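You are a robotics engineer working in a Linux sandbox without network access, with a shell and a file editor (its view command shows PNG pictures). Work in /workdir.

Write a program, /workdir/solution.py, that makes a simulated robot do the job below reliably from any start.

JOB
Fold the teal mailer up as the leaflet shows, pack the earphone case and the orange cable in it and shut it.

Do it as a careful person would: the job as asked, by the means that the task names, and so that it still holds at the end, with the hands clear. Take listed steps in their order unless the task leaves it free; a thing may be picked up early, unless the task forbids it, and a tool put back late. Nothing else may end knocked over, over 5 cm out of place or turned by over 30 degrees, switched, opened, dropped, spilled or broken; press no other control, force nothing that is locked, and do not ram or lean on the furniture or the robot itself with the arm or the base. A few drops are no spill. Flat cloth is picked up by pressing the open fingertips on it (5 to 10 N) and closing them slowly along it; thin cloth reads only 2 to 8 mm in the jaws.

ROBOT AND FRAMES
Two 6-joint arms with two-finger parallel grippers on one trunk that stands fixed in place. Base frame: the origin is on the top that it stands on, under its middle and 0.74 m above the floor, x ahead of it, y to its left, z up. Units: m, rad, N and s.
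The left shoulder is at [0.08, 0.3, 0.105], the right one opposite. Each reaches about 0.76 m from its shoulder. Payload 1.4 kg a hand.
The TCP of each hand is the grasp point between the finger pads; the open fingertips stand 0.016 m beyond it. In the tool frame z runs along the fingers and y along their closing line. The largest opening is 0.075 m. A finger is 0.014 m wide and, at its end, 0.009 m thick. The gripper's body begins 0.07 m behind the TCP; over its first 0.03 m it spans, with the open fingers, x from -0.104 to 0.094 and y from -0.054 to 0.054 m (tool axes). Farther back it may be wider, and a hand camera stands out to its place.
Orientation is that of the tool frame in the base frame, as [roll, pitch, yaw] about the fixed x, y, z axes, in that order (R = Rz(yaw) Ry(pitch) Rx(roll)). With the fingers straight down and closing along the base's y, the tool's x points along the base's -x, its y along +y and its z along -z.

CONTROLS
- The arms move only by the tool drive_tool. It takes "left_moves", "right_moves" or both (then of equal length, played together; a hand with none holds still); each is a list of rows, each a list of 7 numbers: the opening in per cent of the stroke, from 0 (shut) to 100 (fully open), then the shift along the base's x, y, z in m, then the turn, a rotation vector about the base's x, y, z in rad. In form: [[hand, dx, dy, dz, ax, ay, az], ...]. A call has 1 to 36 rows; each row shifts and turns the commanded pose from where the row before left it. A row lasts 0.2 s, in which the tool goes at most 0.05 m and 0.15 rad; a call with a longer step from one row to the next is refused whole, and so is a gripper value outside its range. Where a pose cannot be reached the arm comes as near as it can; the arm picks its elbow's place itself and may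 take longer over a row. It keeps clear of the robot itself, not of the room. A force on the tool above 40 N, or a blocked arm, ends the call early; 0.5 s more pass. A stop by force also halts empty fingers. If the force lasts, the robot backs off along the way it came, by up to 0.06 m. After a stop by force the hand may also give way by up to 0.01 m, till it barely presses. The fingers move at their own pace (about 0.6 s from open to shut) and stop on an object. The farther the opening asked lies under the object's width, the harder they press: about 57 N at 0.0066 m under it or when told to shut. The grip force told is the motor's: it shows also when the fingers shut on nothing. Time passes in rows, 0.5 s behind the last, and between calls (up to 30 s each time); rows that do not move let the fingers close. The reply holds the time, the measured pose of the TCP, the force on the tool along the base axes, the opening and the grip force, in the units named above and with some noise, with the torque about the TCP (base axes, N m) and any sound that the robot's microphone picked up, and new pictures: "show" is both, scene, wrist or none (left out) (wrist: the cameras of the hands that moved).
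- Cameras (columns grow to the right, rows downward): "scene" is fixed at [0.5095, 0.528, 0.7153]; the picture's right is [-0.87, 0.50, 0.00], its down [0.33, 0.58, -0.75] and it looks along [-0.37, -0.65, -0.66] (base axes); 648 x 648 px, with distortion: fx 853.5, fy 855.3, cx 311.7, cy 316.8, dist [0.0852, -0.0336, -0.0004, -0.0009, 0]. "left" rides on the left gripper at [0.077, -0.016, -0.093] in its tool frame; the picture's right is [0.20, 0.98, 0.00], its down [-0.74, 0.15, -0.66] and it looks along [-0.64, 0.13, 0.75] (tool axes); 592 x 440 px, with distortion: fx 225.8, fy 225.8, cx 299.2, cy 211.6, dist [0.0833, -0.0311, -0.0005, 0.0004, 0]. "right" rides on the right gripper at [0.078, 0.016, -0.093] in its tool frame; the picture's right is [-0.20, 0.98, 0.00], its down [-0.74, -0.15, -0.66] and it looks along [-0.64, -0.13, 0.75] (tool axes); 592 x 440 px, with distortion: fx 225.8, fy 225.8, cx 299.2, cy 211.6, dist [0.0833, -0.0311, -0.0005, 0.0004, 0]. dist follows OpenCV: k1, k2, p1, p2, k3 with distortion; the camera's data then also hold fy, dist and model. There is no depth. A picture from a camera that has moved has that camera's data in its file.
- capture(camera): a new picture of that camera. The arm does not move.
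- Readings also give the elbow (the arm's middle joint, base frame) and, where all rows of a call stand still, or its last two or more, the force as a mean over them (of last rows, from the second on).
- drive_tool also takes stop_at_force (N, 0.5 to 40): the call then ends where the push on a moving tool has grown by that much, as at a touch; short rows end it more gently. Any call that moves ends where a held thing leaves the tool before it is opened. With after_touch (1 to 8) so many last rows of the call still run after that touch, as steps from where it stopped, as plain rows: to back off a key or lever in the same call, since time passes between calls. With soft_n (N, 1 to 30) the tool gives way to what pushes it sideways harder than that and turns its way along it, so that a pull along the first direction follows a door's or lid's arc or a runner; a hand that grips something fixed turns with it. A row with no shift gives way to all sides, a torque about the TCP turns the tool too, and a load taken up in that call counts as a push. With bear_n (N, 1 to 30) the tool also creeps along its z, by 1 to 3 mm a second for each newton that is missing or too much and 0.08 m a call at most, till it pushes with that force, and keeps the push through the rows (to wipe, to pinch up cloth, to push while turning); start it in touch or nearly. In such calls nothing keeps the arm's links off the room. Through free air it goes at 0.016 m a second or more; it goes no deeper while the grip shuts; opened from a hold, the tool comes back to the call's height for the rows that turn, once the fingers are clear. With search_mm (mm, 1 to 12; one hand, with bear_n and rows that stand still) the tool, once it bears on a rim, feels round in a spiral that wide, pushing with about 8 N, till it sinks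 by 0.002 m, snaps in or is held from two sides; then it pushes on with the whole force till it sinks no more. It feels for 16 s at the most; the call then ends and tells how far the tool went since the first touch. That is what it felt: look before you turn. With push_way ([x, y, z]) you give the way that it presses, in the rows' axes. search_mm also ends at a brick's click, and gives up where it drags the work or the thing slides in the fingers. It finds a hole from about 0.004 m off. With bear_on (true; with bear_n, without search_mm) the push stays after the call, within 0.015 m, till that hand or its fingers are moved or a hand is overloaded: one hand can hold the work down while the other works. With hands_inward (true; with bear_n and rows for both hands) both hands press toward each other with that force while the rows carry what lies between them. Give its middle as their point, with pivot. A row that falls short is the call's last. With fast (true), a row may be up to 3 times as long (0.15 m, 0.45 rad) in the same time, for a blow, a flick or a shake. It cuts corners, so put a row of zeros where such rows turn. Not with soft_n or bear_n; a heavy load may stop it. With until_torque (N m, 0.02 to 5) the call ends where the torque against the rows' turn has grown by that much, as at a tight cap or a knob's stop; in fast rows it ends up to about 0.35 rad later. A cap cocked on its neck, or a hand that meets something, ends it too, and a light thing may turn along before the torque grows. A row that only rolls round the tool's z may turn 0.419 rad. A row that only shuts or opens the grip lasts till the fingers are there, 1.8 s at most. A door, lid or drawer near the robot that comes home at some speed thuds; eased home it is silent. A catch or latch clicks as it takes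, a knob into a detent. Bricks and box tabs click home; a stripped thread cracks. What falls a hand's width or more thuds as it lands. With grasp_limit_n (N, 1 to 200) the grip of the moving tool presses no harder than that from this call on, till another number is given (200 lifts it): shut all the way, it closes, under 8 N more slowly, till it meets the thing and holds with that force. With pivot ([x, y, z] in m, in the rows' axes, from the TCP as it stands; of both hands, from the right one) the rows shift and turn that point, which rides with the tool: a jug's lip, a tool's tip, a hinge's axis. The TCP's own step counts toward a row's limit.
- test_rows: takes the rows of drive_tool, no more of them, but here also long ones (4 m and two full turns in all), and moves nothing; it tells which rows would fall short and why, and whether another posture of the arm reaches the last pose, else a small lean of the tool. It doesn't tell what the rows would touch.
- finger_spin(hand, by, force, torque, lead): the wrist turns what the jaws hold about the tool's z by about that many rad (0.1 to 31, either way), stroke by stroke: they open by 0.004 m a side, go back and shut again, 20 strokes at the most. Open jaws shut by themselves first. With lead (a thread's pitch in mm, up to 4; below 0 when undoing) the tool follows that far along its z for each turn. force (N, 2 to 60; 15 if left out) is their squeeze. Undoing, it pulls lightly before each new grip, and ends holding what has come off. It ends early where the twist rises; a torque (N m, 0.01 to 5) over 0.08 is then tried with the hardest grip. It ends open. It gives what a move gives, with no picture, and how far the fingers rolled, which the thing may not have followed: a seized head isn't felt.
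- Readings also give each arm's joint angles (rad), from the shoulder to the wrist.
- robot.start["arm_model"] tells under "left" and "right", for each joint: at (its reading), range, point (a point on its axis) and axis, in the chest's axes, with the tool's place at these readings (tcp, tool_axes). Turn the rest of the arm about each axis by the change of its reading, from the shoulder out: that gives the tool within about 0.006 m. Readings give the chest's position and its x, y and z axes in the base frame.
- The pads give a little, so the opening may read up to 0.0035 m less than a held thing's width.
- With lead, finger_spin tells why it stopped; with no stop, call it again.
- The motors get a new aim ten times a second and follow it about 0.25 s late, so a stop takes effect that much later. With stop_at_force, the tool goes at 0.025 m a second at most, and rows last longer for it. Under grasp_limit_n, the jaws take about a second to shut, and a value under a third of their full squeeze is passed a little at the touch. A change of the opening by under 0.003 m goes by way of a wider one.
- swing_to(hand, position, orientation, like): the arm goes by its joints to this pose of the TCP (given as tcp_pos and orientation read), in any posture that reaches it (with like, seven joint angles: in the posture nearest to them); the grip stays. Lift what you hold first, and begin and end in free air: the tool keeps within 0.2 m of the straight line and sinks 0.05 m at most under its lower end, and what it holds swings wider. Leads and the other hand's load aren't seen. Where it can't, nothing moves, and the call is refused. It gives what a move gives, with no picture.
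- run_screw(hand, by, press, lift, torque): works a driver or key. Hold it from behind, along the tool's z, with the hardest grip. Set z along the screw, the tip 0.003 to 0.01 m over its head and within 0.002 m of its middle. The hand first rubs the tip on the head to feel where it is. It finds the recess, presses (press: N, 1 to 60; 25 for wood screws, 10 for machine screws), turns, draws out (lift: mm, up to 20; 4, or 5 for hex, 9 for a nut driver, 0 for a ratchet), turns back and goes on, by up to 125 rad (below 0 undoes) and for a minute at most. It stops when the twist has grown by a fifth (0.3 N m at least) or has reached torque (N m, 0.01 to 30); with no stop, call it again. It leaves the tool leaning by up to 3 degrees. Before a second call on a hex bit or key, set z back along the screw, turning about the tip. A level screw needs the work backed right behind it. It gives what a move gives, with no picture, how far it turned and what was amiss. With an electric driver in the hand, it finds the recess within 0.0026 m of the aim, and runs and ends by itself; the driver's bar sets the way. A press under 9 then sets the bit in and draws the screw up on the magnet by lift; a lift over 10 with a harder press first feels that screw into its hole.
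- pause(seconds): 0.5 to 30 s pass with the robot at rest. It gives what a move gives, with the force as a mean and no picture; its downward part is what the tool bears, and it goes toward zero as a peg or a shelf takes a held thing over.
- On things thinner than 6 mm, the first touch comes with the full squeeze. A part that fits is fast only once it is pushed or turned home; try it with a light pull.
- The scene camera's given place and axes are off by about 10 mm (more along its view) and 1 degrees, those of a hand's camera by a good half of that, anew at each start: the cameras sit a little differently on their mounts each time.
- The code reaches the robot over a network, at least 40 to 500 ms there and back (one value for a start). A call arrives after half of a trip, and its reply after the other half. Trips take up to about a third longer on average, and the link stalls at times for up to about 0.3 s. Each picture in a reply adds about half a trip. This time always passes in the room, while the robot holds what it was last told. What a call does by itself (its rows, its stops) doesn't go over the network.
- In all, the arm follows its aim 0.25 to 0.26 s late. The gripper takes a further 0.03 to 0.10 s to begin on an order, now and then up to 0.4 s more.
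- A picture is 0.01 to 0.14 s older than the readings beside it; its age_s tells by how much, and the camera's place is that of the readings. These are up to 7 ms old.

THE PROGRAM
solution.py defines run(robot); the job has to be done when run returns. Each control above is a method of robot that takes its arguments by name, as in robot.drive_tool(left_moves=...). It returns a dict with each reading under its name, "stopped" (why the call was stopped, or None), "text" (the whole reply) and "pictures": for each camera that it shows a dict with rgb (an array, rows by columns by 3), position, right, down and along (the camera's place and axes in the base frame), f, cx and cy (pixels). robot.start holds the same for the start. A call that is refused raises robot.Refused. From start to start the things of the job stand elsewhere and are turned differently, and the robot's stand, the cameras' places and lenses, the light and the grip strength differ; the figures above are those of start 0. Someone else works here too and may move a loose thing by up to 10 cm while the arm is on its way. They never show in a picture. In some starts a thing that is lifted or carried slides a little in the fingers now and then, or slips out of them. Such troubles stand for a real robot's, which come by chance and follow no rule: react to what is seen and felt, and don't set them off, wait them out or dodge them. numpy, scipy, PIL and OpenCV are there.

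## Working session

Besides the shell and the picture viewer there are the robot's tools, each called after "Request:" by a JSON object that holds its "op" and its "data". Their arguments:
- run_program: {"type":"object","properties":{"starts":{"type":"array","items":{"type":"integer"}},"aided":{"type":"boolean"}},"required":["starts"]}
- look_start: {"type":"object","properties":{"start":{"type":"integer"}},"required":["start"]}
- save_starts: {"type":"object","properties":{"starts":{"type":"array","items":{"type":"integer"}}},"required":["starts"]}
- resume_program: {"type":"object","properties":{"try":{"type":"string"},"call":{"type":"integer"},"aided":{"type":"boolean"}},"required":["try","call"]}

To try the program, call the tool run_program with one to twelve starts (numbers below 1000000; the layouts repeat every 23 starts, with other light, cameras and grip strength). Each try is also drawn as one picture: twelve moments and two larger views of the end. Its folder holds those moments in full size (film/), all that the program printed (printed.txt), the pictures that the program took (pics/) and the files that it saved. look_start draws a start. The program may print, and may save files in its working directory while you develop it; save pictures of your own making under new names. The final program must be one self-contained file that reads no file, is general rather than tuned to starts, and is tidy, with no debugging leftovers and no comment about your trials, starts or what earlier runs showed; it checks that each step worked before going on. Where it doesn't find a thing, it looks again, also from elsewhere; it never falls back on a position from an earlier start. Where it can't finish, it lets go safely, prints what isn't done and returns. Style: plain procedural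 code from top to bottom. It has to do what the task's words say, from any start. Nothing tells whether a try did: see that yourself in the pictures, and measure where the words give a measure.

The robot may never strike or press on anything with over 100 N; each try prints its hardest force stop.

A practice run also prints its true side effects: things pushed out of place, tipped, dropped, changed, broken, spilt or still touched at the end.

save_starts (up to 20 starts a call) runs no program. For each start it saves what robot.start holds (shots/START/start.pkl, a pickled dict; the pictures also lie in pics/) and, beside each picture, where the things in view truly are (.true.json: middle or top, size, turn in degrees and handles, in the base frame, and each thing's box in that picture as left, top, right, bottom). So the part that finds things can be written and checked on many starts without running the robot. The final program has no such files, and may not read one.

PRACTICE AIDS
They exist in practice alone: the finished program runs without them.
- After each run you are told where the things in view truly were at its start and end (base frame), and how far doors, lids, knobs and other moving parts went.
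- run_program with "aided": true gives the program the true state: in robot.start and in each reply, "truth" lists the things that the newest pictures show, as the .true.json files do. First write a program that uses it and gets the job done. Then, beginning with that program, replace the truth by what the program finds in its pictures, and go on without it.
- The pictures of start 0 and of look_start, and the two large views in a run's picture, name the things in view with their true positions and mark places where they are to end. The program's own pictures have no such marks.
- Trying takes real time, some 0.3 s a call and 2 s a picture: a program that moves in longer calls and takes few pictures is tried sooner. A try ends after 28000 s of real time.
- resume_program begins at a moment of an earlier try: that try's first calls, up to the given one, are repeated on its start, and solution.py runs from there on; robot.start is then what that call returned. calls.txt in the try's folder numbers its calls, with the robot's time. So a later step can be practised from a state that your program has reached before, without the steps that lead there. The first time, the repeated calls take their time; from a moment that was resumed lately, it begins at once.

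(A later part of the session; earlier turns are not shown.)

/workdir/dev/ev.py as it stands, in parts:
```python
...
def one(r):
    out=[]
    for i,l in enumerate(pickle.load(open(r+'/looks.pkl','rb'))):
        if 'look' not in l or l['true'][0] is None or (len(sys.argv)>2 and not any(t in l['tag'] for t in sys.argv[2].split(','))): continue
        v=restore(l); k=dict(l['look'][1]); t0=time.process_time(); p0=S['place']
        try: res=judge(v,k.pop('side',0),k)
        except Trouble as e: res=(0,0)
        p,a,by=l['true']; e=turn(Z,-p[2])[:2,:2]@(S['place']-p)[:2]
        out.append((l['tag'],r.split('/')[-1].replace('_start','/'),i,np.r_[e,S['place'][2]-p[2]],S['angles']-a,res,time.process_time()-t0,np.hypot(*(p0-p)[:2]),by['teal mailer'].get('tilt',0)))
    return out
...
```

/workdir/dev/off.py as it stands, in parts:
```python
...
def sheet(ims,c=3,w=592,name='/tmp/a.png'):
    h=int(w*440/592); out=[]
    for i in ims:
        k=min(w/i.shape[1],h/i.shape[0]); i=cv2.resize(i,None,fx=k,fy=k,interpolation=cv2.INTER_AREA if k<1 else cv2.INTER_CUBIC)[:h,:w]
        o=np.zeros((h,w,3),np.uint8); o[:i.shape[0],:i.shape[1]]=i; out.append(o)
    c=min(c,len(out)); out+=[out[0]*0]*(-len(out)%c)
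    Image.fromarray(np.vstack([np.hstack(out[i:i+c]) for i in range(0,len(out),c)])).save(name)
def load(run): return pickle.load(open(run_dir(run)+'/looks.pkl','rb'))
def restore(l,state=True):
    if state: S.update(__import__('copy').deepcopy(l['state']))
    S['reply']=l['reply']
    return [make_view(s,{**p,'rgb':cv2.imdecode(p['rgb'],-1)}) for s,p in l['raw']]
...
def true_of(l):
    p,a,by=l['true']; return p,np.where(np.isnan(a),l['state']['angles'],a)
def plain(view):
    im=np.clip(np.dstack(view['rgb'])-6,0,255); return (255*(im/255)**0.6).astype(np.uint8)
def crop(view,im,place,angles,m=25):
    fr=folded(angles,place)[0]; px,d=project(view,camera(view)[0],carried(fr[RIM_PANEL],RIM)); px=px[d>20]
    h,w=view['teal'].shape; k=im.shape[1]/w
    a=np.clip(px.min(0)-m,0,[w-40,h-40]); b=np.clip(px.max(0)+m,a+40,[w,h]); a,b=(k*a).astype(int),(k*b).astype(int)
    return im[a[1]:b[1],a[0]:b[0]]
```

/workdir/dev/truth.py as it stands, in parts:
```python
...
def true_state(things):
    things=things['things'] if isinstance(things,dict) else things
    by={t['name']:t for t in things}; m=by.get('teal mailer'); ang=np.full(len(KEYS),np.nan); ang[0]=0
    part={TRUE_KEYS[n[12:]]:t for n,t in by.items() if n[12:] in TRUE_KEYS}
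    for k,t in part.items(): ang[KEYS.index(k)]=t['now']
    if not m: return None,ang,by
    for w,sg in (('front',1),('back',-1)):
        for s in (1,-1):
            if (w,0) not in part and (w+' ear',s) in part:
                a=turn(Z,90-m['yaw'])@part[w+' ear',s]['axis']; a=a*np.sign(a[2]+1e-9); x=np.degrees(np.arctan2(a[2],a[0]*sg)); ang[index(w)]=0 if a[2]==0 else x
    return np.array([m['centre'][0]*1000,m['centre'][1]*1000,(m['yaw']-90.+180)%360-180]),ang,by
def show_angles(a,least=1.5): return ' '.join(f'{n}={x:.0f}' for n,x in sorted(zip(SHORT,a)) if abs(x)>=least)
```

```bash
cd /workdir; sed -i "s/ang\[index(w)\]=0 if a\[2\]==0 else x/ang[index(w)]=0 if a[2]==0 else x-180*(x>150)/" dev/truth.py; sed -i "s/p,a,by=l\['true'\]; e=/p,a,by=l['true']; a=np.where((a>175)\&(np.arange(len(a))<3),a-180,a); e=/" dev/ev.py; time python3 dev/ev.py 075,076,077,078_start1,081,083,085 | cut -c1-150
```

```text
raise_back:32    n17 med[0.6 0.4 0.2] max[1.3 1.2 0.6] cover 0.92/0.94 edge 0.95/0.96 0.5s
raise_front:19   n3 med[0.9 0.2 0.2] max[0.9 0.2 0.4] cover 0.90/0.90 edge 0.93/0.94 0.4s
set_back:20      n17 med[0.4 0.4 0.3] max[1.  0.8 0.8] cover 0.86/0.89 edge 0.89/0.92 0.5s
fold_ears:7      n6 med[0.5 0.2 0.2] max[1.1 1.  0.6] cover 0.88/0.93 edge 0.90/0.94 0.4s
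nudge_back:13    n3 med[0.1 0.5 0.4] max[0.8 1.2 0.5] cover 0.90/0.92 edge 0.94/0.95 0.4s
raise_side:15    n33 med[0.7 0.6 0.4] max[2.6 2.8 1. ] cover 0.78/0.89 edge 0.67/0.88 0.2s
      076/9 21 [1.3 0.5 0. ] EBr=-26 Ir=-19 Or=-27 | 0.78 0.87 prior 14 tilt1
      077/9 23 [2.6 2.8 0.2] EFl=-34 Il=-22 Ol=-18 | 0.85 0.67 prior 11 tilt4
raise_side:20    n33 med[0.8 0.6 0.2] max[1.9 3.8 1.1] cover 0.83/0.90 edge 0.71/0.88 0.5s
      076/9 22 [0.1 0.7 0.2] EBr=24 | 0.91 0.87 prior 25 
      077/3 24 [ 1.4 -3.8  1.1] EBl=12 | 0.84 0.71 prior 5 tilt1
      077/9 24 [0.7 1.3 0.2] Cr=9 EFl=16 Ir=-14 | 0.83 0.74 prior 24 tilt1
raise_side:27    n33 med[0.5 0.4 0.3] max[1.7 1.7 0.9] cover 0.74/0.88 edge 0.54/0.88 0.5s
      075/9 24 [-0.3  0.  -0.1] Wr=-59 | 0.86 0.74 prior 3 
      076/12 18 [-0.4 -0.   0.3] Wr=-48 | 0.82 0.93 prior 4 
      076/16 23 [-0.4 -1.   0.1] EBl=17 | 0.86 0.76 prior 5 
      076/3 18 [ 0.2 -0.3 -0.2] Wr=-47 | 0.79 0.84 prior 5 
      076/3 23 [-0.3  0.9  0.7] Cl=-8 Cr=24 Ir=11 | 0.88 0.70 prior 9 tilt2
      076/4 18 [0.9 0.6 0.1] Wr=-52 | 0.83 0.87 prior 4 
      076/9 23 [-0.2  1.7 -0.2] Cl=9 Cr=19 Il=-10 Ir=25 | 0.80 0.54 prior 8 
      077/3 25 [-0.7 -0.5 -0.1] Wr=-66 | 0.74 0.74 prior 7 
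      077/9 25 [ 0.5 -0.2 -0. ] Cl=12 Cr=10 Il=29 Ir=-11 Ol=30 | 0.80 0.54 prior 2 
latch_side:24    n6 med[0.6 1.  0.3] max[1.2 1.5 0.6] cover 0.83/0.87 edge 0.75/0.80 0.5s
      075/16 20 [-0.3 -0.8  0.3] Cl=54 Il=23 | 0.87 0.80 prior 11 
      075/4 20 [0.4 0.1 0.3] Cl=49 Il=32 Ol=43 | 0.87 0.82 prior 17 
      075/4 25 [ 0.6  1.5 -0.2] Cr=27 Ir=31 Or=45 | 0.87 0.75 prior 9 
      075/9 25 [ 0.7  1.2 -0.5] Cr=17 Ir=-10 Wr=12 | 0.89 0.80 prior 9 
latch_side:27    n32 med[0.6 0.8 0.3] max[1.8 2.  1. ] cover 0.77/0.88 edge 0.67/0.84 0.5s
      075/16 21 [-0.3 -0.6  0.3] Cl=59 Il=17 | 0.88 0.82 prior 0 
      075/4 21 [0.5 0.2 0.3] Cl=69 EBl=-8 EFl=-8 Il=25 | 0.89 0.83 prior 0 
      075/4 26 [ 0.9  0.7 -0.2] Cr=54 Ir=22 | 0.87 0.74 prior 1 
      075/9 26 [ 0.5  0.9 -0.5] Cr=8 Ir=-19 | 0.89 0.81 prior 0 
      076/12 20 [0.6 0.2 0. ] Cr=51 EFr=-13 Ir=36 | 0.88 0.85 prior 0 
      076/12 25 [-0.3  2.   1. ] Cl=28 Il=55 | 0.88 0.76 prior 4 tilt1
      076/16 20 [-0.5 -1.   0.6] Cr=32 EFr=-14 Ir=36 | 0.86 0.85 prior 0 
      076/16 25 [ 0.3 -1.3  0. ] Cl=10 Il=56 | 0.87 0.79 prior 4 
      076/20 20 [ 0.7  1.  -0.6] Cr=-19 | 0.89 0.93 prior 0 
      076/20 25 [ 0.   1.4 -0. ] Cl=39 EFl=-8 Il=42 | 0.90 0.89 prior 0 
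      076/3 20 [-0.5 -1.4 -0.2] Cr=29 Ir=55 Wr=11 | 0.87 0.76 prior 3 
      076/3 25 [0.7 1.1 0.2] Cl=12 Il=39 | 0.84 0.89 prior 1 tilt1
      076/4 20 [ 1.3  0.1 -0. ] Cr=49 Ir=39 | 0.90 0.89 prior 2 
      076/4 25 [1.6 0.7 0.2] Il=53 | 0.88 0.80 prior 4 
      076/9 20 [ 0.9  0.5 -0.6] Cr=39 Ir=49 | 0.89 0.75 prior 2 
      076/9 25 [1.2 1.8 0. ] Cl=30 Il=54 | 0.91 0.76 prior 3 
      077/16 22 [ 0.4 -0.2 -0.2] Cl=-19 | 0.87 0.91 prior 0 
      077/16 29 [ 0.2 -0.1 -0.4] Cr=26 Ir=49 | 0.86 0.76 prior 0 
      077/3 22 [ 0.5 -0.8  0.9] Cl=-20 | 0.86 0.91 prior 0 
      077/3 29 [ 0.7 -1.2  1. ] Cr=60 EBr=-9 EFr=-9 Ir=15 | 0.79 0.67 prior 22 
      077/9 22 [1.8 0.8 0.7] Cl=13 Il=33 | 0.89 0.84 prior 1 
      077/9 29 [1.6 1.  0.2] Cr=24 Ir=54 | 0.87 0.71 prior 1 
      078/12 19 [ 0.8 -0.  -0.5] Cl=12 EFl=21 Il=-12 | 0.80 0.87 prior 24 
      078/12 24 [ 0.5 -0.6 -0.1] Cr=20 Ir=36 Or=18 | 0.88 0.90 prior 20 
centre:5         n16 med[0.8 0.7 0.3] max[1.8 1.8 0.6] cover 0.82/0.86 edge 0.79/0.85 0.2s
raise_front:20   n14 med[0.2 0.3 0.3] max[0.9 1.  0.8] cover 0.87/0.90 edge 0.91/0.93 0.5s
fold_ears:9      n28 med[0.4 0.3 0.4] max[1.  1.2 0.9] cover 0.83/0.89 edge 0.85/0.94 0.5s
      076/16 14 [0.4 0.  0.1] EBl=123 | 0.83 0.87 prior 4 
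      076/3 14 [-0.4 -0.   0.5] EBl=122 | 0.86 0.87 prior 3 
      078/12 14 [-0.1  0.3 -0.7] EFl=25 EFr=-11 | 0.84 0.85 prior 10 
latch_side:23    n18 med[0.9 1.  0.2] max[1.7 3.4 1.1] cover 0.80/0.86 edge 0.50/0.80 0.6s
      076/12 19 [0.9 0.3 0.1] Cr=22 Ir=42 Or=36 Wr=19 | 0.88 0.89 prior 10 
      076/12 24 [-0.5  1.   0.2] Il=63 | 0.86 0.74 prior 19 tilt1
      076/16 19 [-1.  -0.6  0.5] Cr=20 EFr=-9 Ir=39 Or=45 | 0.86 0.80 prior 15 
      076/16 24 [-0.6 -1.   0.2] Il=59 | 0.84 0.79 prior 17 
      076/20 24 [-0.3  1.3  0.2] Cl=29 Il=53 Ol=41 | 0.92 0.82 prior 19 
      076/3 19 [ 0.1  0.1 -0.1] Ir=60 | 0.85 0.85 prior 16 
      076/3 24 [0.  2.2 0. ] Cl=11 Il=49 Ol=18 | 0.80 0.84 prior 12 tilt1
      076/4 19 [1.3 0.5 0.5] Cr=12 Ir=40 Or=44 Wr=15 | 0.88 0.86 prior 3 
      076/4 24 [1.2 1.4 0.1] Cl=25 Il=63 | 0.86 0.79 prior 21 tilt1
      076/9 19 [ 1.5  1.9 -0.4] Cr=35 Ir=55 Or=13 | 0.85 0.78 prior 14 
      076/9 24 [ 1.   2.6 -0.4] Cl=20 Il=65 Ol=21 Or=33 | 0.84 0.50 prior 10 
      077/16 28 [-0.8 -0.3  0. ] Cr=27 Ir=58 Or=26 | 0.86 0.77 prior 15 
      077/3 28 [ 1.4 -3.4  0.3] Cr=17 Ir=55 Wr=17 | 0.82 0.77 prior 15 
      077/9 21 [ 1.7 -0.1  0.2] Cl=26 EFl=-10 Il=59 Ol=13 | 0.89 0.81 prior 11 
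      077/9 28 [1.6 1.8 0.7] Cr=28 EFl=17 Ir=61 Or=17 | 0.88 0.72 prior 12 
latch_side:30    n8 med[0.4 0.5 0.4] max[1.  1.2 0.6] cover 0.86/0.89 edge 0.77/0.89 0.5s
      078/12 25 [ 0.3 -0.2 -0.3] Cr=51 EFr=-9 Ir=26 | 0.89 0.77 prior 1 
      078/16 20 [ 0.1 -0.9  0.6] Il=-15 | 0.88 0.90 prior 0 
pack:17          n2 med[0.7 1.2 0.4] max[1.  1.4 0.7] cover 0.80/0.83 edge 0.86/0.88 0.2s
hold_lid:3       n2 med[1.1 1.3 0.3] max[1.2 1.3 0.5] cover 0.77/0.78 edge 0.90/0.90 0.2s
hold_lid:5       n1 med[2.  2.3 0.1] max[2.  2.3 0.1] cover 0.81/0.81 edge 0.77/0.77 0.3s
      081/3 1 [-2.  -2.3 -0.1] T=45 | 0.81 0.77 prior 4 tilt1
fold_wings:6     n2 med[1.8 2.3 0.4] max[1.8 2.5 0.7] cover 0.79/0.79 edge 0.84/0.85 0.5s
      081/3 2 [-1.8 -2.5 -0.7] Wr=-15 | 0.79 0.86 prior 5 
      083/3 1 [-1.8 -2.2 -0.1] Wr=-172 | 0.80 0.84 prior 6 
take_corner:4    n2 med[10.2  2.7  8.7] max[20.1  3.5 16.9] cover 0.53/0.66 edge 0.18/0.52 0.6s
      083/3 2 [-20.1   3.5  16.9] F=-31 T=-78 Wr=129 | 0.53 0.18 prior 52 tilt30
shut_lid:14      n3 med[8.4 2.5 0.2] max[9.4 3.3 0.6] cover 0.60/0.74 edge 0.36/0.50 0.5s
      083/3 3 [-8.4  1.8 -0.2] F=31 L=-22 | 0.60 0.36 prior 33 tilt26
      083/3 4 [-4.9 -3.3 -0.6] T=9 | 0.75 0.50 prior 34 tilt10
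      083/3 5 [9.4 2.5 0.1]  | 0.74 0.52 prior 2 tilt8
shut_lid:18      n4 med[15.7  0.4  0.2] max[17.1  1.   0.3] cover 0.69/0.71 edge 0.42/0.44 0.4s
      083/3 6 [15.7  1.   0.1] L=13 | 0.69 0.43 prior 1 tilt15
      083/3 7 [17.1  0.4  0.2] L=22 | 0.72 0.47 prior 1 tilt18
      083/3 8 [15.8 -0.2 -0.2] F=20 L=24 | 0.73 0.42 prior 1 tilt19
      083/3 9 [12.6 -0.5 -0.3] F=-19 L=13 | 0.70 0.46 prior 2 tilt14
shut_lid:26      n1 med[46.2  1.8  4.8] max[46.2  1.8  4.8] cover -3.43/-3.43 edge 0.00/0.00 0.4s
      083/3 10 [-46.2   1.8  -4.8]  | -3.43 0.00 prior 33 
break_tuck:13    n1 med[1.5 2.3 0.5] max[1.5 2.3 0.5] cover 0.80/0.80 edge 0.77/0.77 0.4s
take_corner:10   n1 med[1.7 2.2 0.3] max[1.7 2.2 0.3] cover 0.75/0.75 edge 0.86/0.86 0.5s
shut_lid:16      n4 med[0.6 1.4 0.2] max[0.8 1.8 0.5] cover 0.78/0.80 edge 0.86/0.87 0.4s
      085/3 4 [-0.1  1.3 -0.5] T=21 | 0.80 0.87 prior 33 
      085/3 5 [-0.5  1.5  0.2] T=20 | 0.83 0.87 prior 25 
real	1m28.429s
user	2m37.120s
sys	0m9.519s
```

```bash
cd /workdir; python3 - <<'E'
exec(open('/workdir/dev/off.py').read())
ims=[];ims2=[]
for r,i,k in (('076_start4',19,0),('076_start4',24,1),('078_start9',19,0),('076_start16',14,0),('076_start16',14,1),('078_start12',14,0)):
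    l=load(r)[i]; v=restore(l); p,a=true_of(l); x=v[k]; print(r,i,show_angles(a))
    ims.append(crop(x,plain(x),p,a,10))
    t=cv2.applyColorMap(np.uint8(np.clip(np.log(x['rgb'][1]/x['rgb'][0])/1.5,0,1)*255),cv2.COLORMAP_TURBO)[...,::-1]
    ims2.append(crop(x,t,p,a,10))
sheet(ims[:3]+ims2[:3]+ims[3:]+ims2[3:],3,440)
E
```

```text
076_start4 19 B=84 Cr=57 EBl=-36 EBr=-77 EFl=102 EFr=87 F=85 Ir=54 Or=51 Wr=50
076_start4 24 B=82 Cl=58 Cr=56 EBl=-37 EBr=-74 EFl=90 EFr=92 F=90 Il=34 Ir=54 Ol=52 Or=42 Wr=50
078_start9 19 B=83 Cl=75 EBl=90 EBr=99 EFl=90 EFr=94 F=83 Il=104 Ol=90 Wr=9
076_start16 14 B=89 EBl=-35 EBr=-35 EFl=100 EFr=-18 F=85 Wr=11
076_start16 14 B=89 EBl=-35 EBr=-35 EFl=100 EFr=-18 F=85 Wr=11
078_start12 14 B=80 EBl=103 EBr=-30 EFl=63 EFr=-6 F=86 Wr=16
```

View /tmp/a.png

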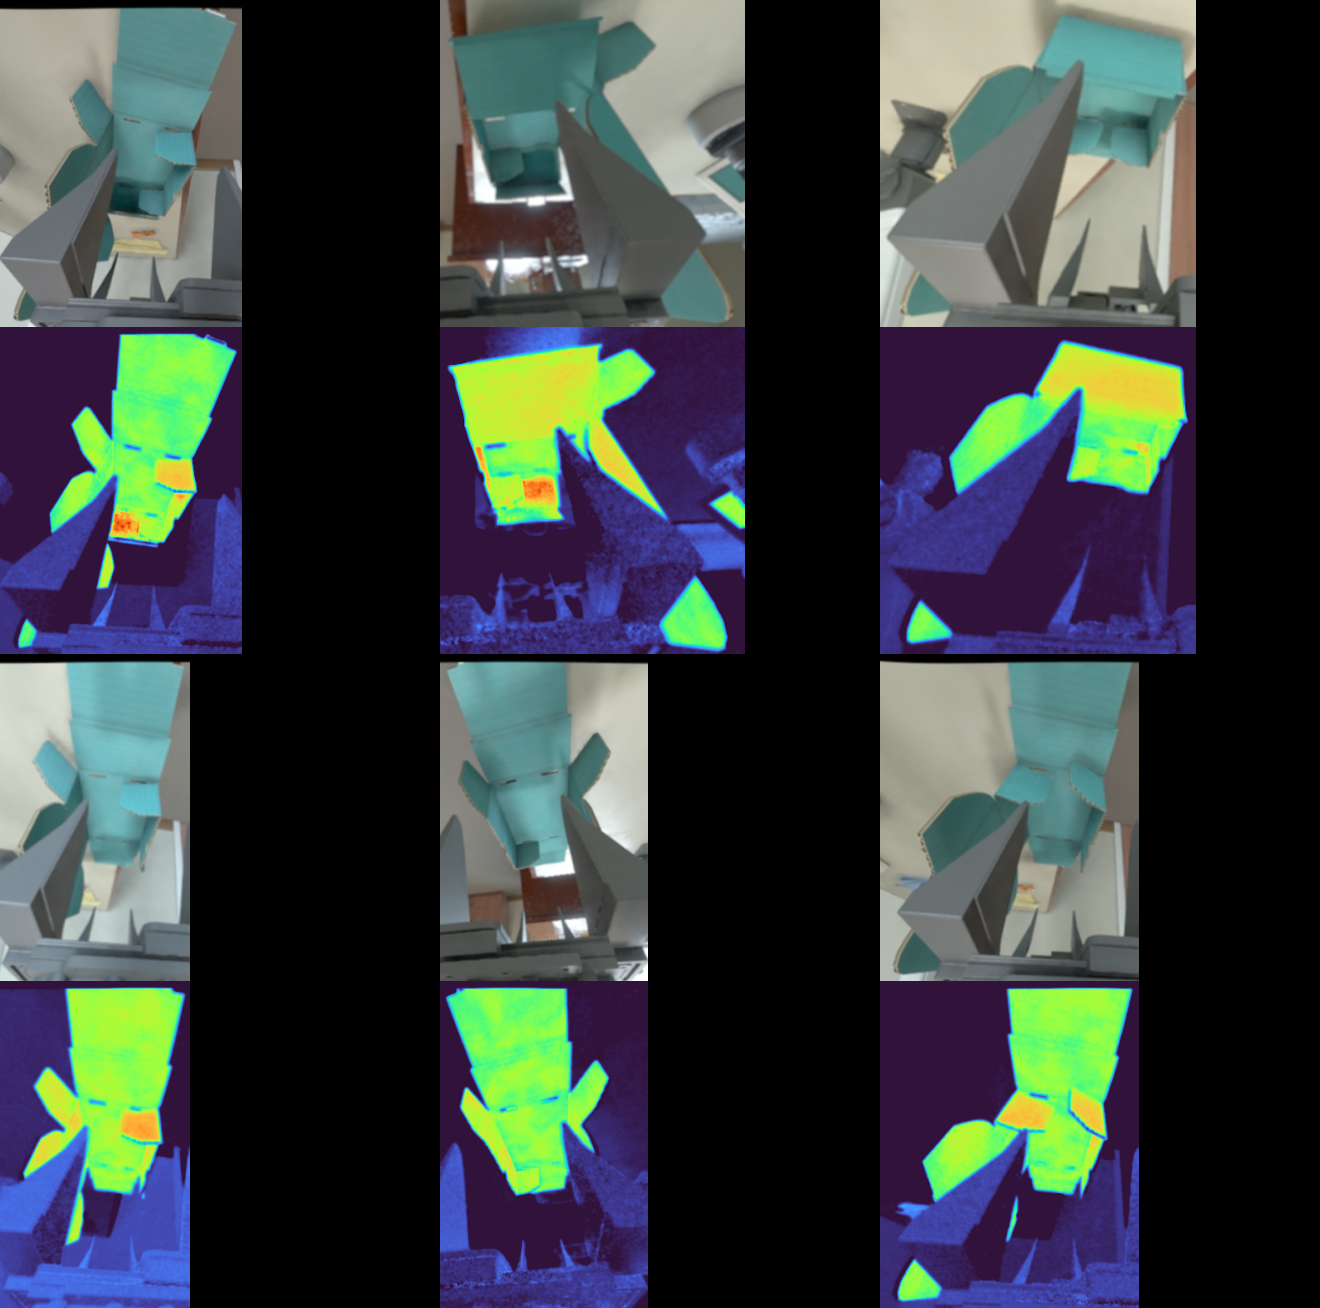

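```bash
cd /workdir; wc -l src/*.py; cat src/a_core.py
```

```text
  318 src/a_core.py
  258 src/b_vision.py
   76 src/c_find.py
  440 src/d_steps.py
  162 src/e_close.py
    9 src/y_run.py
 1263 total
"""Fold the teal mailer, pack the earphone case and the orange cable in it, and shut it.

Units are mm, degrees and N; only joint angles are in rad. A side s is 1 for the left and
-1 for the right. The mailer's frame has its origin under the middle of the bottom panel,
u toward the front wall, v to the left and z up. Poses are written for the left hand and
mirrored for the right one.
"""
import cv2
import numpy as np
from scipy.spatial.transform import Rotation

NAME = {1: 'left', -1: 'right', 0: 'scene'}
JOINTS = [0, 1, 3, 4, 5, 6]                      # the six joints among the seven readings
STIFFNESS = np.array([80, 80, 80, 10, 10, 10.])  # of the joints, N m per rad
TIP = 18                                         # from the TCP to the shut fingertips
OPEN = 75
DOWN = np.diag([-1., 1., -1.])
X, Y, Z = np.eye(3)
S = {}                                           # all that is known of the robot and the work


class Trouble(Exception):
    """A step did not work out."""


# ---------------------------------------------------------------- geometry

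def turn(axis, degrees):
    return Rotation.from_rotvec(np.radians(degrees) * np.asarray(axis, float)).as_matrix()


def frame(rotation, origin):
    out = np.eye(4)
    out[:3, :3], out[:3, 3] = rotation, origin
    return out


def carried(frames, points):
    """The points as moved by one 4x4 frame, or each by its own."""
    return np.einsum('...ij,...j->...i', frames[..., :3, :3], points) + frames[..., :3, 3]


def turn_between(a, b):
    return Rotation.from_matrix(b[:3, :3] @ a[:3, :3].T).as_rotvec()


def linkage(points, axes, parents, angles, root=np.eye(4)):
    """The frames of hinged parts at these angles (rad), and the twist of each hinge."""
    frames = np.tile(np.eye(4), (len(axes), 1, 1))
    frames[:, :3, :3] = Rotation.from_rotvec(axes * angles[:, None]).as_matrix()
    frames[:, :3, 3] = points - carried(frames, points)
    for i, parent in enumerate(parents):
        frames[i] = (frames[parent] if parent >= 0 else root) @ frames[i]
    axes = np.einsum('kij,kj->ki', frames[:, :3, :3], axes)
    return frames, np.c_[np.cross(carried(frames, points), axes), axes]


# ---------------------------------------------------------------- the mailer's blank

def cut_blank():
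    """(name, side) -> (parent, hinge point, hinge axis, outline) of each panel, lying flat."""
    def oblong(u0, u1, v0, v1):
        return [(u0, v0), (u1, v0), (u1, v1), (u0, v1)]

    def both_sides(half):
        return half + [(u, -v) for u, v in half[::-1] if v]

    panels = {
        ('bottom', 0): (None, (0, 0), Z, oblong(-56.5, 56.5, -93.3, 93.3)),
        ('front', 0): (('bottom', 0), (56.5, 0), -Y,
                       both_sides([(56.5, 90), (118.7, 90), (118.7, 11), (111, 8), (108, 0)])),
        ('back', 0): (('bottom', 0), (-56.5, 0), Y, oblong(-119.2, -56.5, -90, 90)),
        ('lid', 0): (('back', 0), (-119.2, 0), Y, oblong(-229.1, -119.2, -82, 82)),
        ('tuck', 0): (('lid', 0), (-229.1, 0), Y,
                      both_sides([(-229.1, 77), (-268, 76), (-280, 71), (-285, 58)]))}
    ear = [(58.5, 90), (116, 90), (114.5, 118), (101, 142), (62.5, 142), (58.5, 138)]
    wing = [(-121, 82), (-124, 95), (-131, 108), (-146, 123), (-168, 135), (-203, 135), (-222, 82)]
    for s in (1, -1):
        for name, parent, hinge, outline in (
                ('front ear', ('front', 0), 90, ear),
                ('back ear', ('back', 0), 90, [(-u, v) for u, v in ear]),
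                ('outer', ('bottom', 0), 93.3, oblong(-57, 57, 93.3, 156.3)),
                ('top', ('outer', s), 156.3, oblong(-53.5, 53.5, 156.3, 163.2)),
                ('inner', ('top', s), 163.2, [(-53, 163.2), (53, 163.2), (50, 224), (-50, 224)]),
                ('wing', ('lid', 0), 82, wing)):
            panels[name, s] = (parent, (0, s * hinge), s * X, [(u, s * v) for u, v in outline])
    return panels


CARD = 3.0
PANELS = cut_blank()
KEYS = list(PANELS)
PARENTS = [KEYS.index(p[0]) if p[0] else -1 for p in PANELS.values()]
HINGE_POINTS = np.array([(*p[1], CARD / 2) for p in PANELS.values()])
HINGE_AXES = np.array([p[2] for p in PANELS.values()])


def index(name, s=1):
    return KEYS.index((name, 0) if (name, 0) in PANELS else (name, s))


def mailer_frame(place):
    return frame(turn(Z, place[2]), (place[0], place[1], 0))


def folded(angles, place=(0, 0, 0)):
    return linkage(HINGE_POINTS, HINGE_AXES, PARENTS, np.radians(angles), mailer_frame(place))


def on(panel, u, v, off=0, **angles):
    """Where the blank's point (u, v), off outside the panel, lies once the creases stand at
    these angles; and the way that folds the panel further."""
    all_angles = np.zeros(len(KEYS))
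    for name, angle in angles.items():
        all_angles[index(name.replace('_', ' '))] = angle
    part = folded(all_angles)[0][index(panel)]
    return carried(part, np.array([u, v, -off], float)), part[:3, 2]


# ---------------------------------------------------------------- the arms

def begin(robot):
    S.clear()
    S.update(robot=robot, reply=robot.start, arm={}, sent={}, goal={}, posture={}, clicks=0,
             errors={s: np.zeros(12) for s in NAME})
    chest = np.array(robot.start['chest position'])
    for s in (1, -1):
        model = robot.start['arm_model'][NAME[s]]
        axes = np.array(model['axis'])[JOINTS]
        tool = Rotation.from_matrix(np.array(model['tool_axes']).T).as_matrix()
        S['arm'][s] = dict(at=np.array(model['at'])[JOINTS], limits=np.array(model['range'])[JOINTS],
                           points=1000 * (np.array(model['point'])[JOINTS] + chest),
                           axes=axes / np.linalg.norm(axes, axis=1)[:, None],
                           tips=frame(tool, 1000 * (model['tcp'] + chest) + TIP * tool[:, 2]))
        S['sent'][s] = read_tcp(s)
        take_stock(s)


def call(control, **arguments):
    S['reply'] = getattr(S['robot'], control)(**arguments)
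    S['clicks'] += (S['reply'].get('heard') or '').count('click')


def forward(s, q):
    """The frame of the fingertips at joint angles q, the joints' twists and the links' frames."""
    arm = S['arm'][s]
    links, twists = linkage(arm['points'], arm['axes'], range(-1, 5), q - arm['at'])
    return links[-1] @ arm['tips'], twists, links


def inverse(s, pose, q):
    """Joint angles near q that reach the pose; at a joint's limit the place goes before the turn."""
    low, high = (S['arm'][s]['limits'] + [0.02, -0.02]).T + joint_errors(s)
    for _ in range(40):
        tips, twists, _ = forward(s, q)
        miss = np.r_[pose[:3, 3] - tips[:3, 3], 40 * turn_between(tips, pose)]
        slopes = np.c_[twists[:, :3] + np.cross(twists[:, 3:], tips[:3, 3]), 40 * twists[:, 3:]]
        for _ in range(2):
            step = np.linalg.solve(slopes @ slopes.T + np.eye(6), slopes @ miss)
            slopes[((q <= low) & (step < 0)) | ((q >= high) & (step > 0))] = 0
        q = np.clip(q + step * min(1, 0.3 / (np.abs(step).max() + 1e-9)), low, high)
        if np.abs(step).max() < 5e-4:
            break
    return q


def joint_errors(s):
    """By how much the joints truly stand beyond their readings, as the cameras have shown."""
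    return np.radians(S['errors'][s][:6])


def read_joints(s):
    return np.array(S['reply'][NAME[s] + '_joint angles'])[JOINTS]


def read_tcp(s):
    return frame(Rotation.from_euler('xyz', S['reply'][NAME[s] + '_orientation']).as_matrix(),
                 1000 * np.array(S['reply'][NAME[s] + '_tcp_pos']))


def read_width(s):
    return 1000 * S['reply'][NAME[s] + '_gripper_width']


def fingertips(s):
    return forward(s, read_joints(s) + joint_errors(s))[0]


def take_stock(s):
    """Make the hand's goal the pose in which it stands."""
    S['posture'][s] = read_joints(s) + joint_errors(s)
    S['goal'][s] = (fingertips(s), min(OPEN, read_width(s)), np.zeros(3))


def command(s, q, force):
    """The TCP pose to ask for so that the soft joints stand at q while the fingertips push."""
    tips, twists, _ = forward(s, q)
    torque = twists @ np.r_[force, np.cross(tips[:3, 3], force)] / 1000
    asked = np.clip(q + torque / STIFFNESS - joint_errors(s), *(S['arm'][s]['limits'] + [0.015, -0.015]).T)
    return forward(s, asked)[0] @ frame(np.eye(3), -TIP * Z)


def blend(a, b, share):
    rotation = Rotation.from_rotvec(share * turn_between(a, b)).as_matrix() @ a[:3, :3]
    return frame(rotation, a[:3, 3] + share * (b[:3, 3] - a[:3, 3]))


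def plan(steps, speed):
    """One entry a row: side -> (TCP pose to ask for, opening)."""
    path = []
    for step in steps:
        hands = [s for s in (1, -1) if s in step]
        rows = step.get('rows', 1)
        for s in hands:
            (a, _, push_a), (b, _, push_b) = S['goal'][s], step[s]
            way = np.linalg.norm(b[:3, 3] - a[:3, 3] + 2.5 * (push_b - push_a))
            rows = max(rows, way / step.get('speed', speed), np.linalg.norm(turn_between(a, b)) / 0.13)
        rows = int(np.ceil(rows))
        for share in np.arange(1, rows + 1) / rows:
            path.append({})
            for s in hands:
                (a, _, push_a), (b, width, push_b) = S['goal'][s], step[s]
                S['posture'][s] = inverse(s, blend(a, b, share), S['posture'][s])
                path[-1][s] = command(s, S['posture'][s], push_a + share * (push_b - push_a)), width
        S['goal'].update({s: step[s] for s in hands})
    return path


def send(path, hands, options):
    """Drive as much of the path as fits into one call; returns the entry that each row serves."""
    rows, serves = {s: [] for s in hands}, []
    for i, entry in enumerate(path):
        shift = {s: np.r_[(entry[s][0][:3, 3] - S['sent'][s][:3, 3]) / 1000,
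                          turn_between(S['sent'][s], entry[s][0])] for s in hands}
        longest = 0.048 if i else 0.02
        n = 1 + int(max(max(np.linalg.norm(d[:3]) / longest, np.linalg.norm(d[3:]) / 0.148)
                        for d in shift.values()))
        if len(serves) + n > 36:
            break
        serves += [i] * n
        for s in hands:
            rows[s] += [[float(entry[s][1]) / OPEN * 100, *map(float, shift[s] / n)]] * n
            S['sent'][s] = entry[s][0]
    if not serves:
        raise Trouble('a hand is far from where it should be')
    call('drive_tool', **{NAME[s] + '_moves': rows[s] for s in hands}, **options)
    return serves


def move(*steps, speed=40, **options):
    """Lead the hands through the steps, at most speed mm a row.

    A step maps sides to goals, and may give its own 'speed' or a least number of 'rows'."""
    entry = {s: (S['sent'][s], S['goal'][s][1]) for s in (1, -1)}
    hands = [s for s in (1, -1) if any(s in step for step in steps)]
    path = [entry := entry | row for row in plan(steps, speed)]
    setbacks = 0
    while path:
        serves = send(path, hands, options)
        stopped = S['reply']['stopped']
        short = [line for line in S['reply']['text'].split('\n') if 'out of reach' in line]
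        if not stopped and not short:
            path = path[serves[-1] + 1:]
            continue
        hands = [1, -1] if stopped else hands
        S['sent'].update({s: read_tcp(s) for s in hands})
        why = stopped or short[0]
        setbacks += 3 if stopped and 'held thing' not in stopped else 1
        if setbacks > 5:
            for s in hands:
                take_stock(s)
            raise Trouble(why)
        row = int(''.join(c for c in why.split('row ')[1].split()[0] if c.isdigit()))
        path = path[serves[min(row, len(serves)) - 1] + (not stopped):]


def insist(*steps, until=lambda: False):
    """Take the steps one by one, asking each time for what the soft joints have given way."""
    lags = {s: np.zeros(6) for s in (1, -1)}
    for step in steps:
        move({s: (frame(Rotation.from_rotvec(lags[s][3:]).as_matrix() @ pose[:3, :3], pose[:3, 3] + lags[s][:3]), *rest)
              for s, (pose, *rest) in step.items()}, speed=10)
        for s, (pose, _, _) in step.items():
            miss = np.r_[pose[:3, 3] - fingertips(s)[:3, 3], turn_between(fingertips(s), pose)]
            lags[s] = np.clip(lags[s] + 0.7 * miss, *np.outer([-1, 1], [25, 25, 25, 0.2, 0.2, 0.2]))
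        if until():
            break


def wait(seconds):
    call('pause', seconds=seconds)


def lean(toward, tilt, yaw):
    """Fingers down at this yaw, then tilted so that the wrist goes toward that compass angle."""
    return turn(turn(Z, toward) @ Y, tilt) @ turn(Z, yaw) @ DOWN


def goal(s, point, rotation, width=0):
    """A step that puts the fingertips at a point of the base frame."""
    return {s: (frame(rotation, point), width, np.zeros(3))}


def at(s, point, rotation, width=0, pad=0, push=(0, 0, 0)):
    """A step in the mailer's frame: the spot pad aside from the middle between the fingertips
    goes to the point and pushes there."""
    mirror, mailer = np.diag([1, s, 1, 1]), mailer_frame(S['place'])
    pose = frame(rotation, np.asarray(point) - pad * rotation[:, 1])
    force = (mailer @ mirror)[:3, :3] @ push
    return {s: (mailer @ mirror @ pose @ mirror, float(np.clip(width, 0, OPEN)), force)}


def slow(step, speed):
    return step | {'speed': speed}


def lasting(step, rows):
    return step | {'rows': rows}
```

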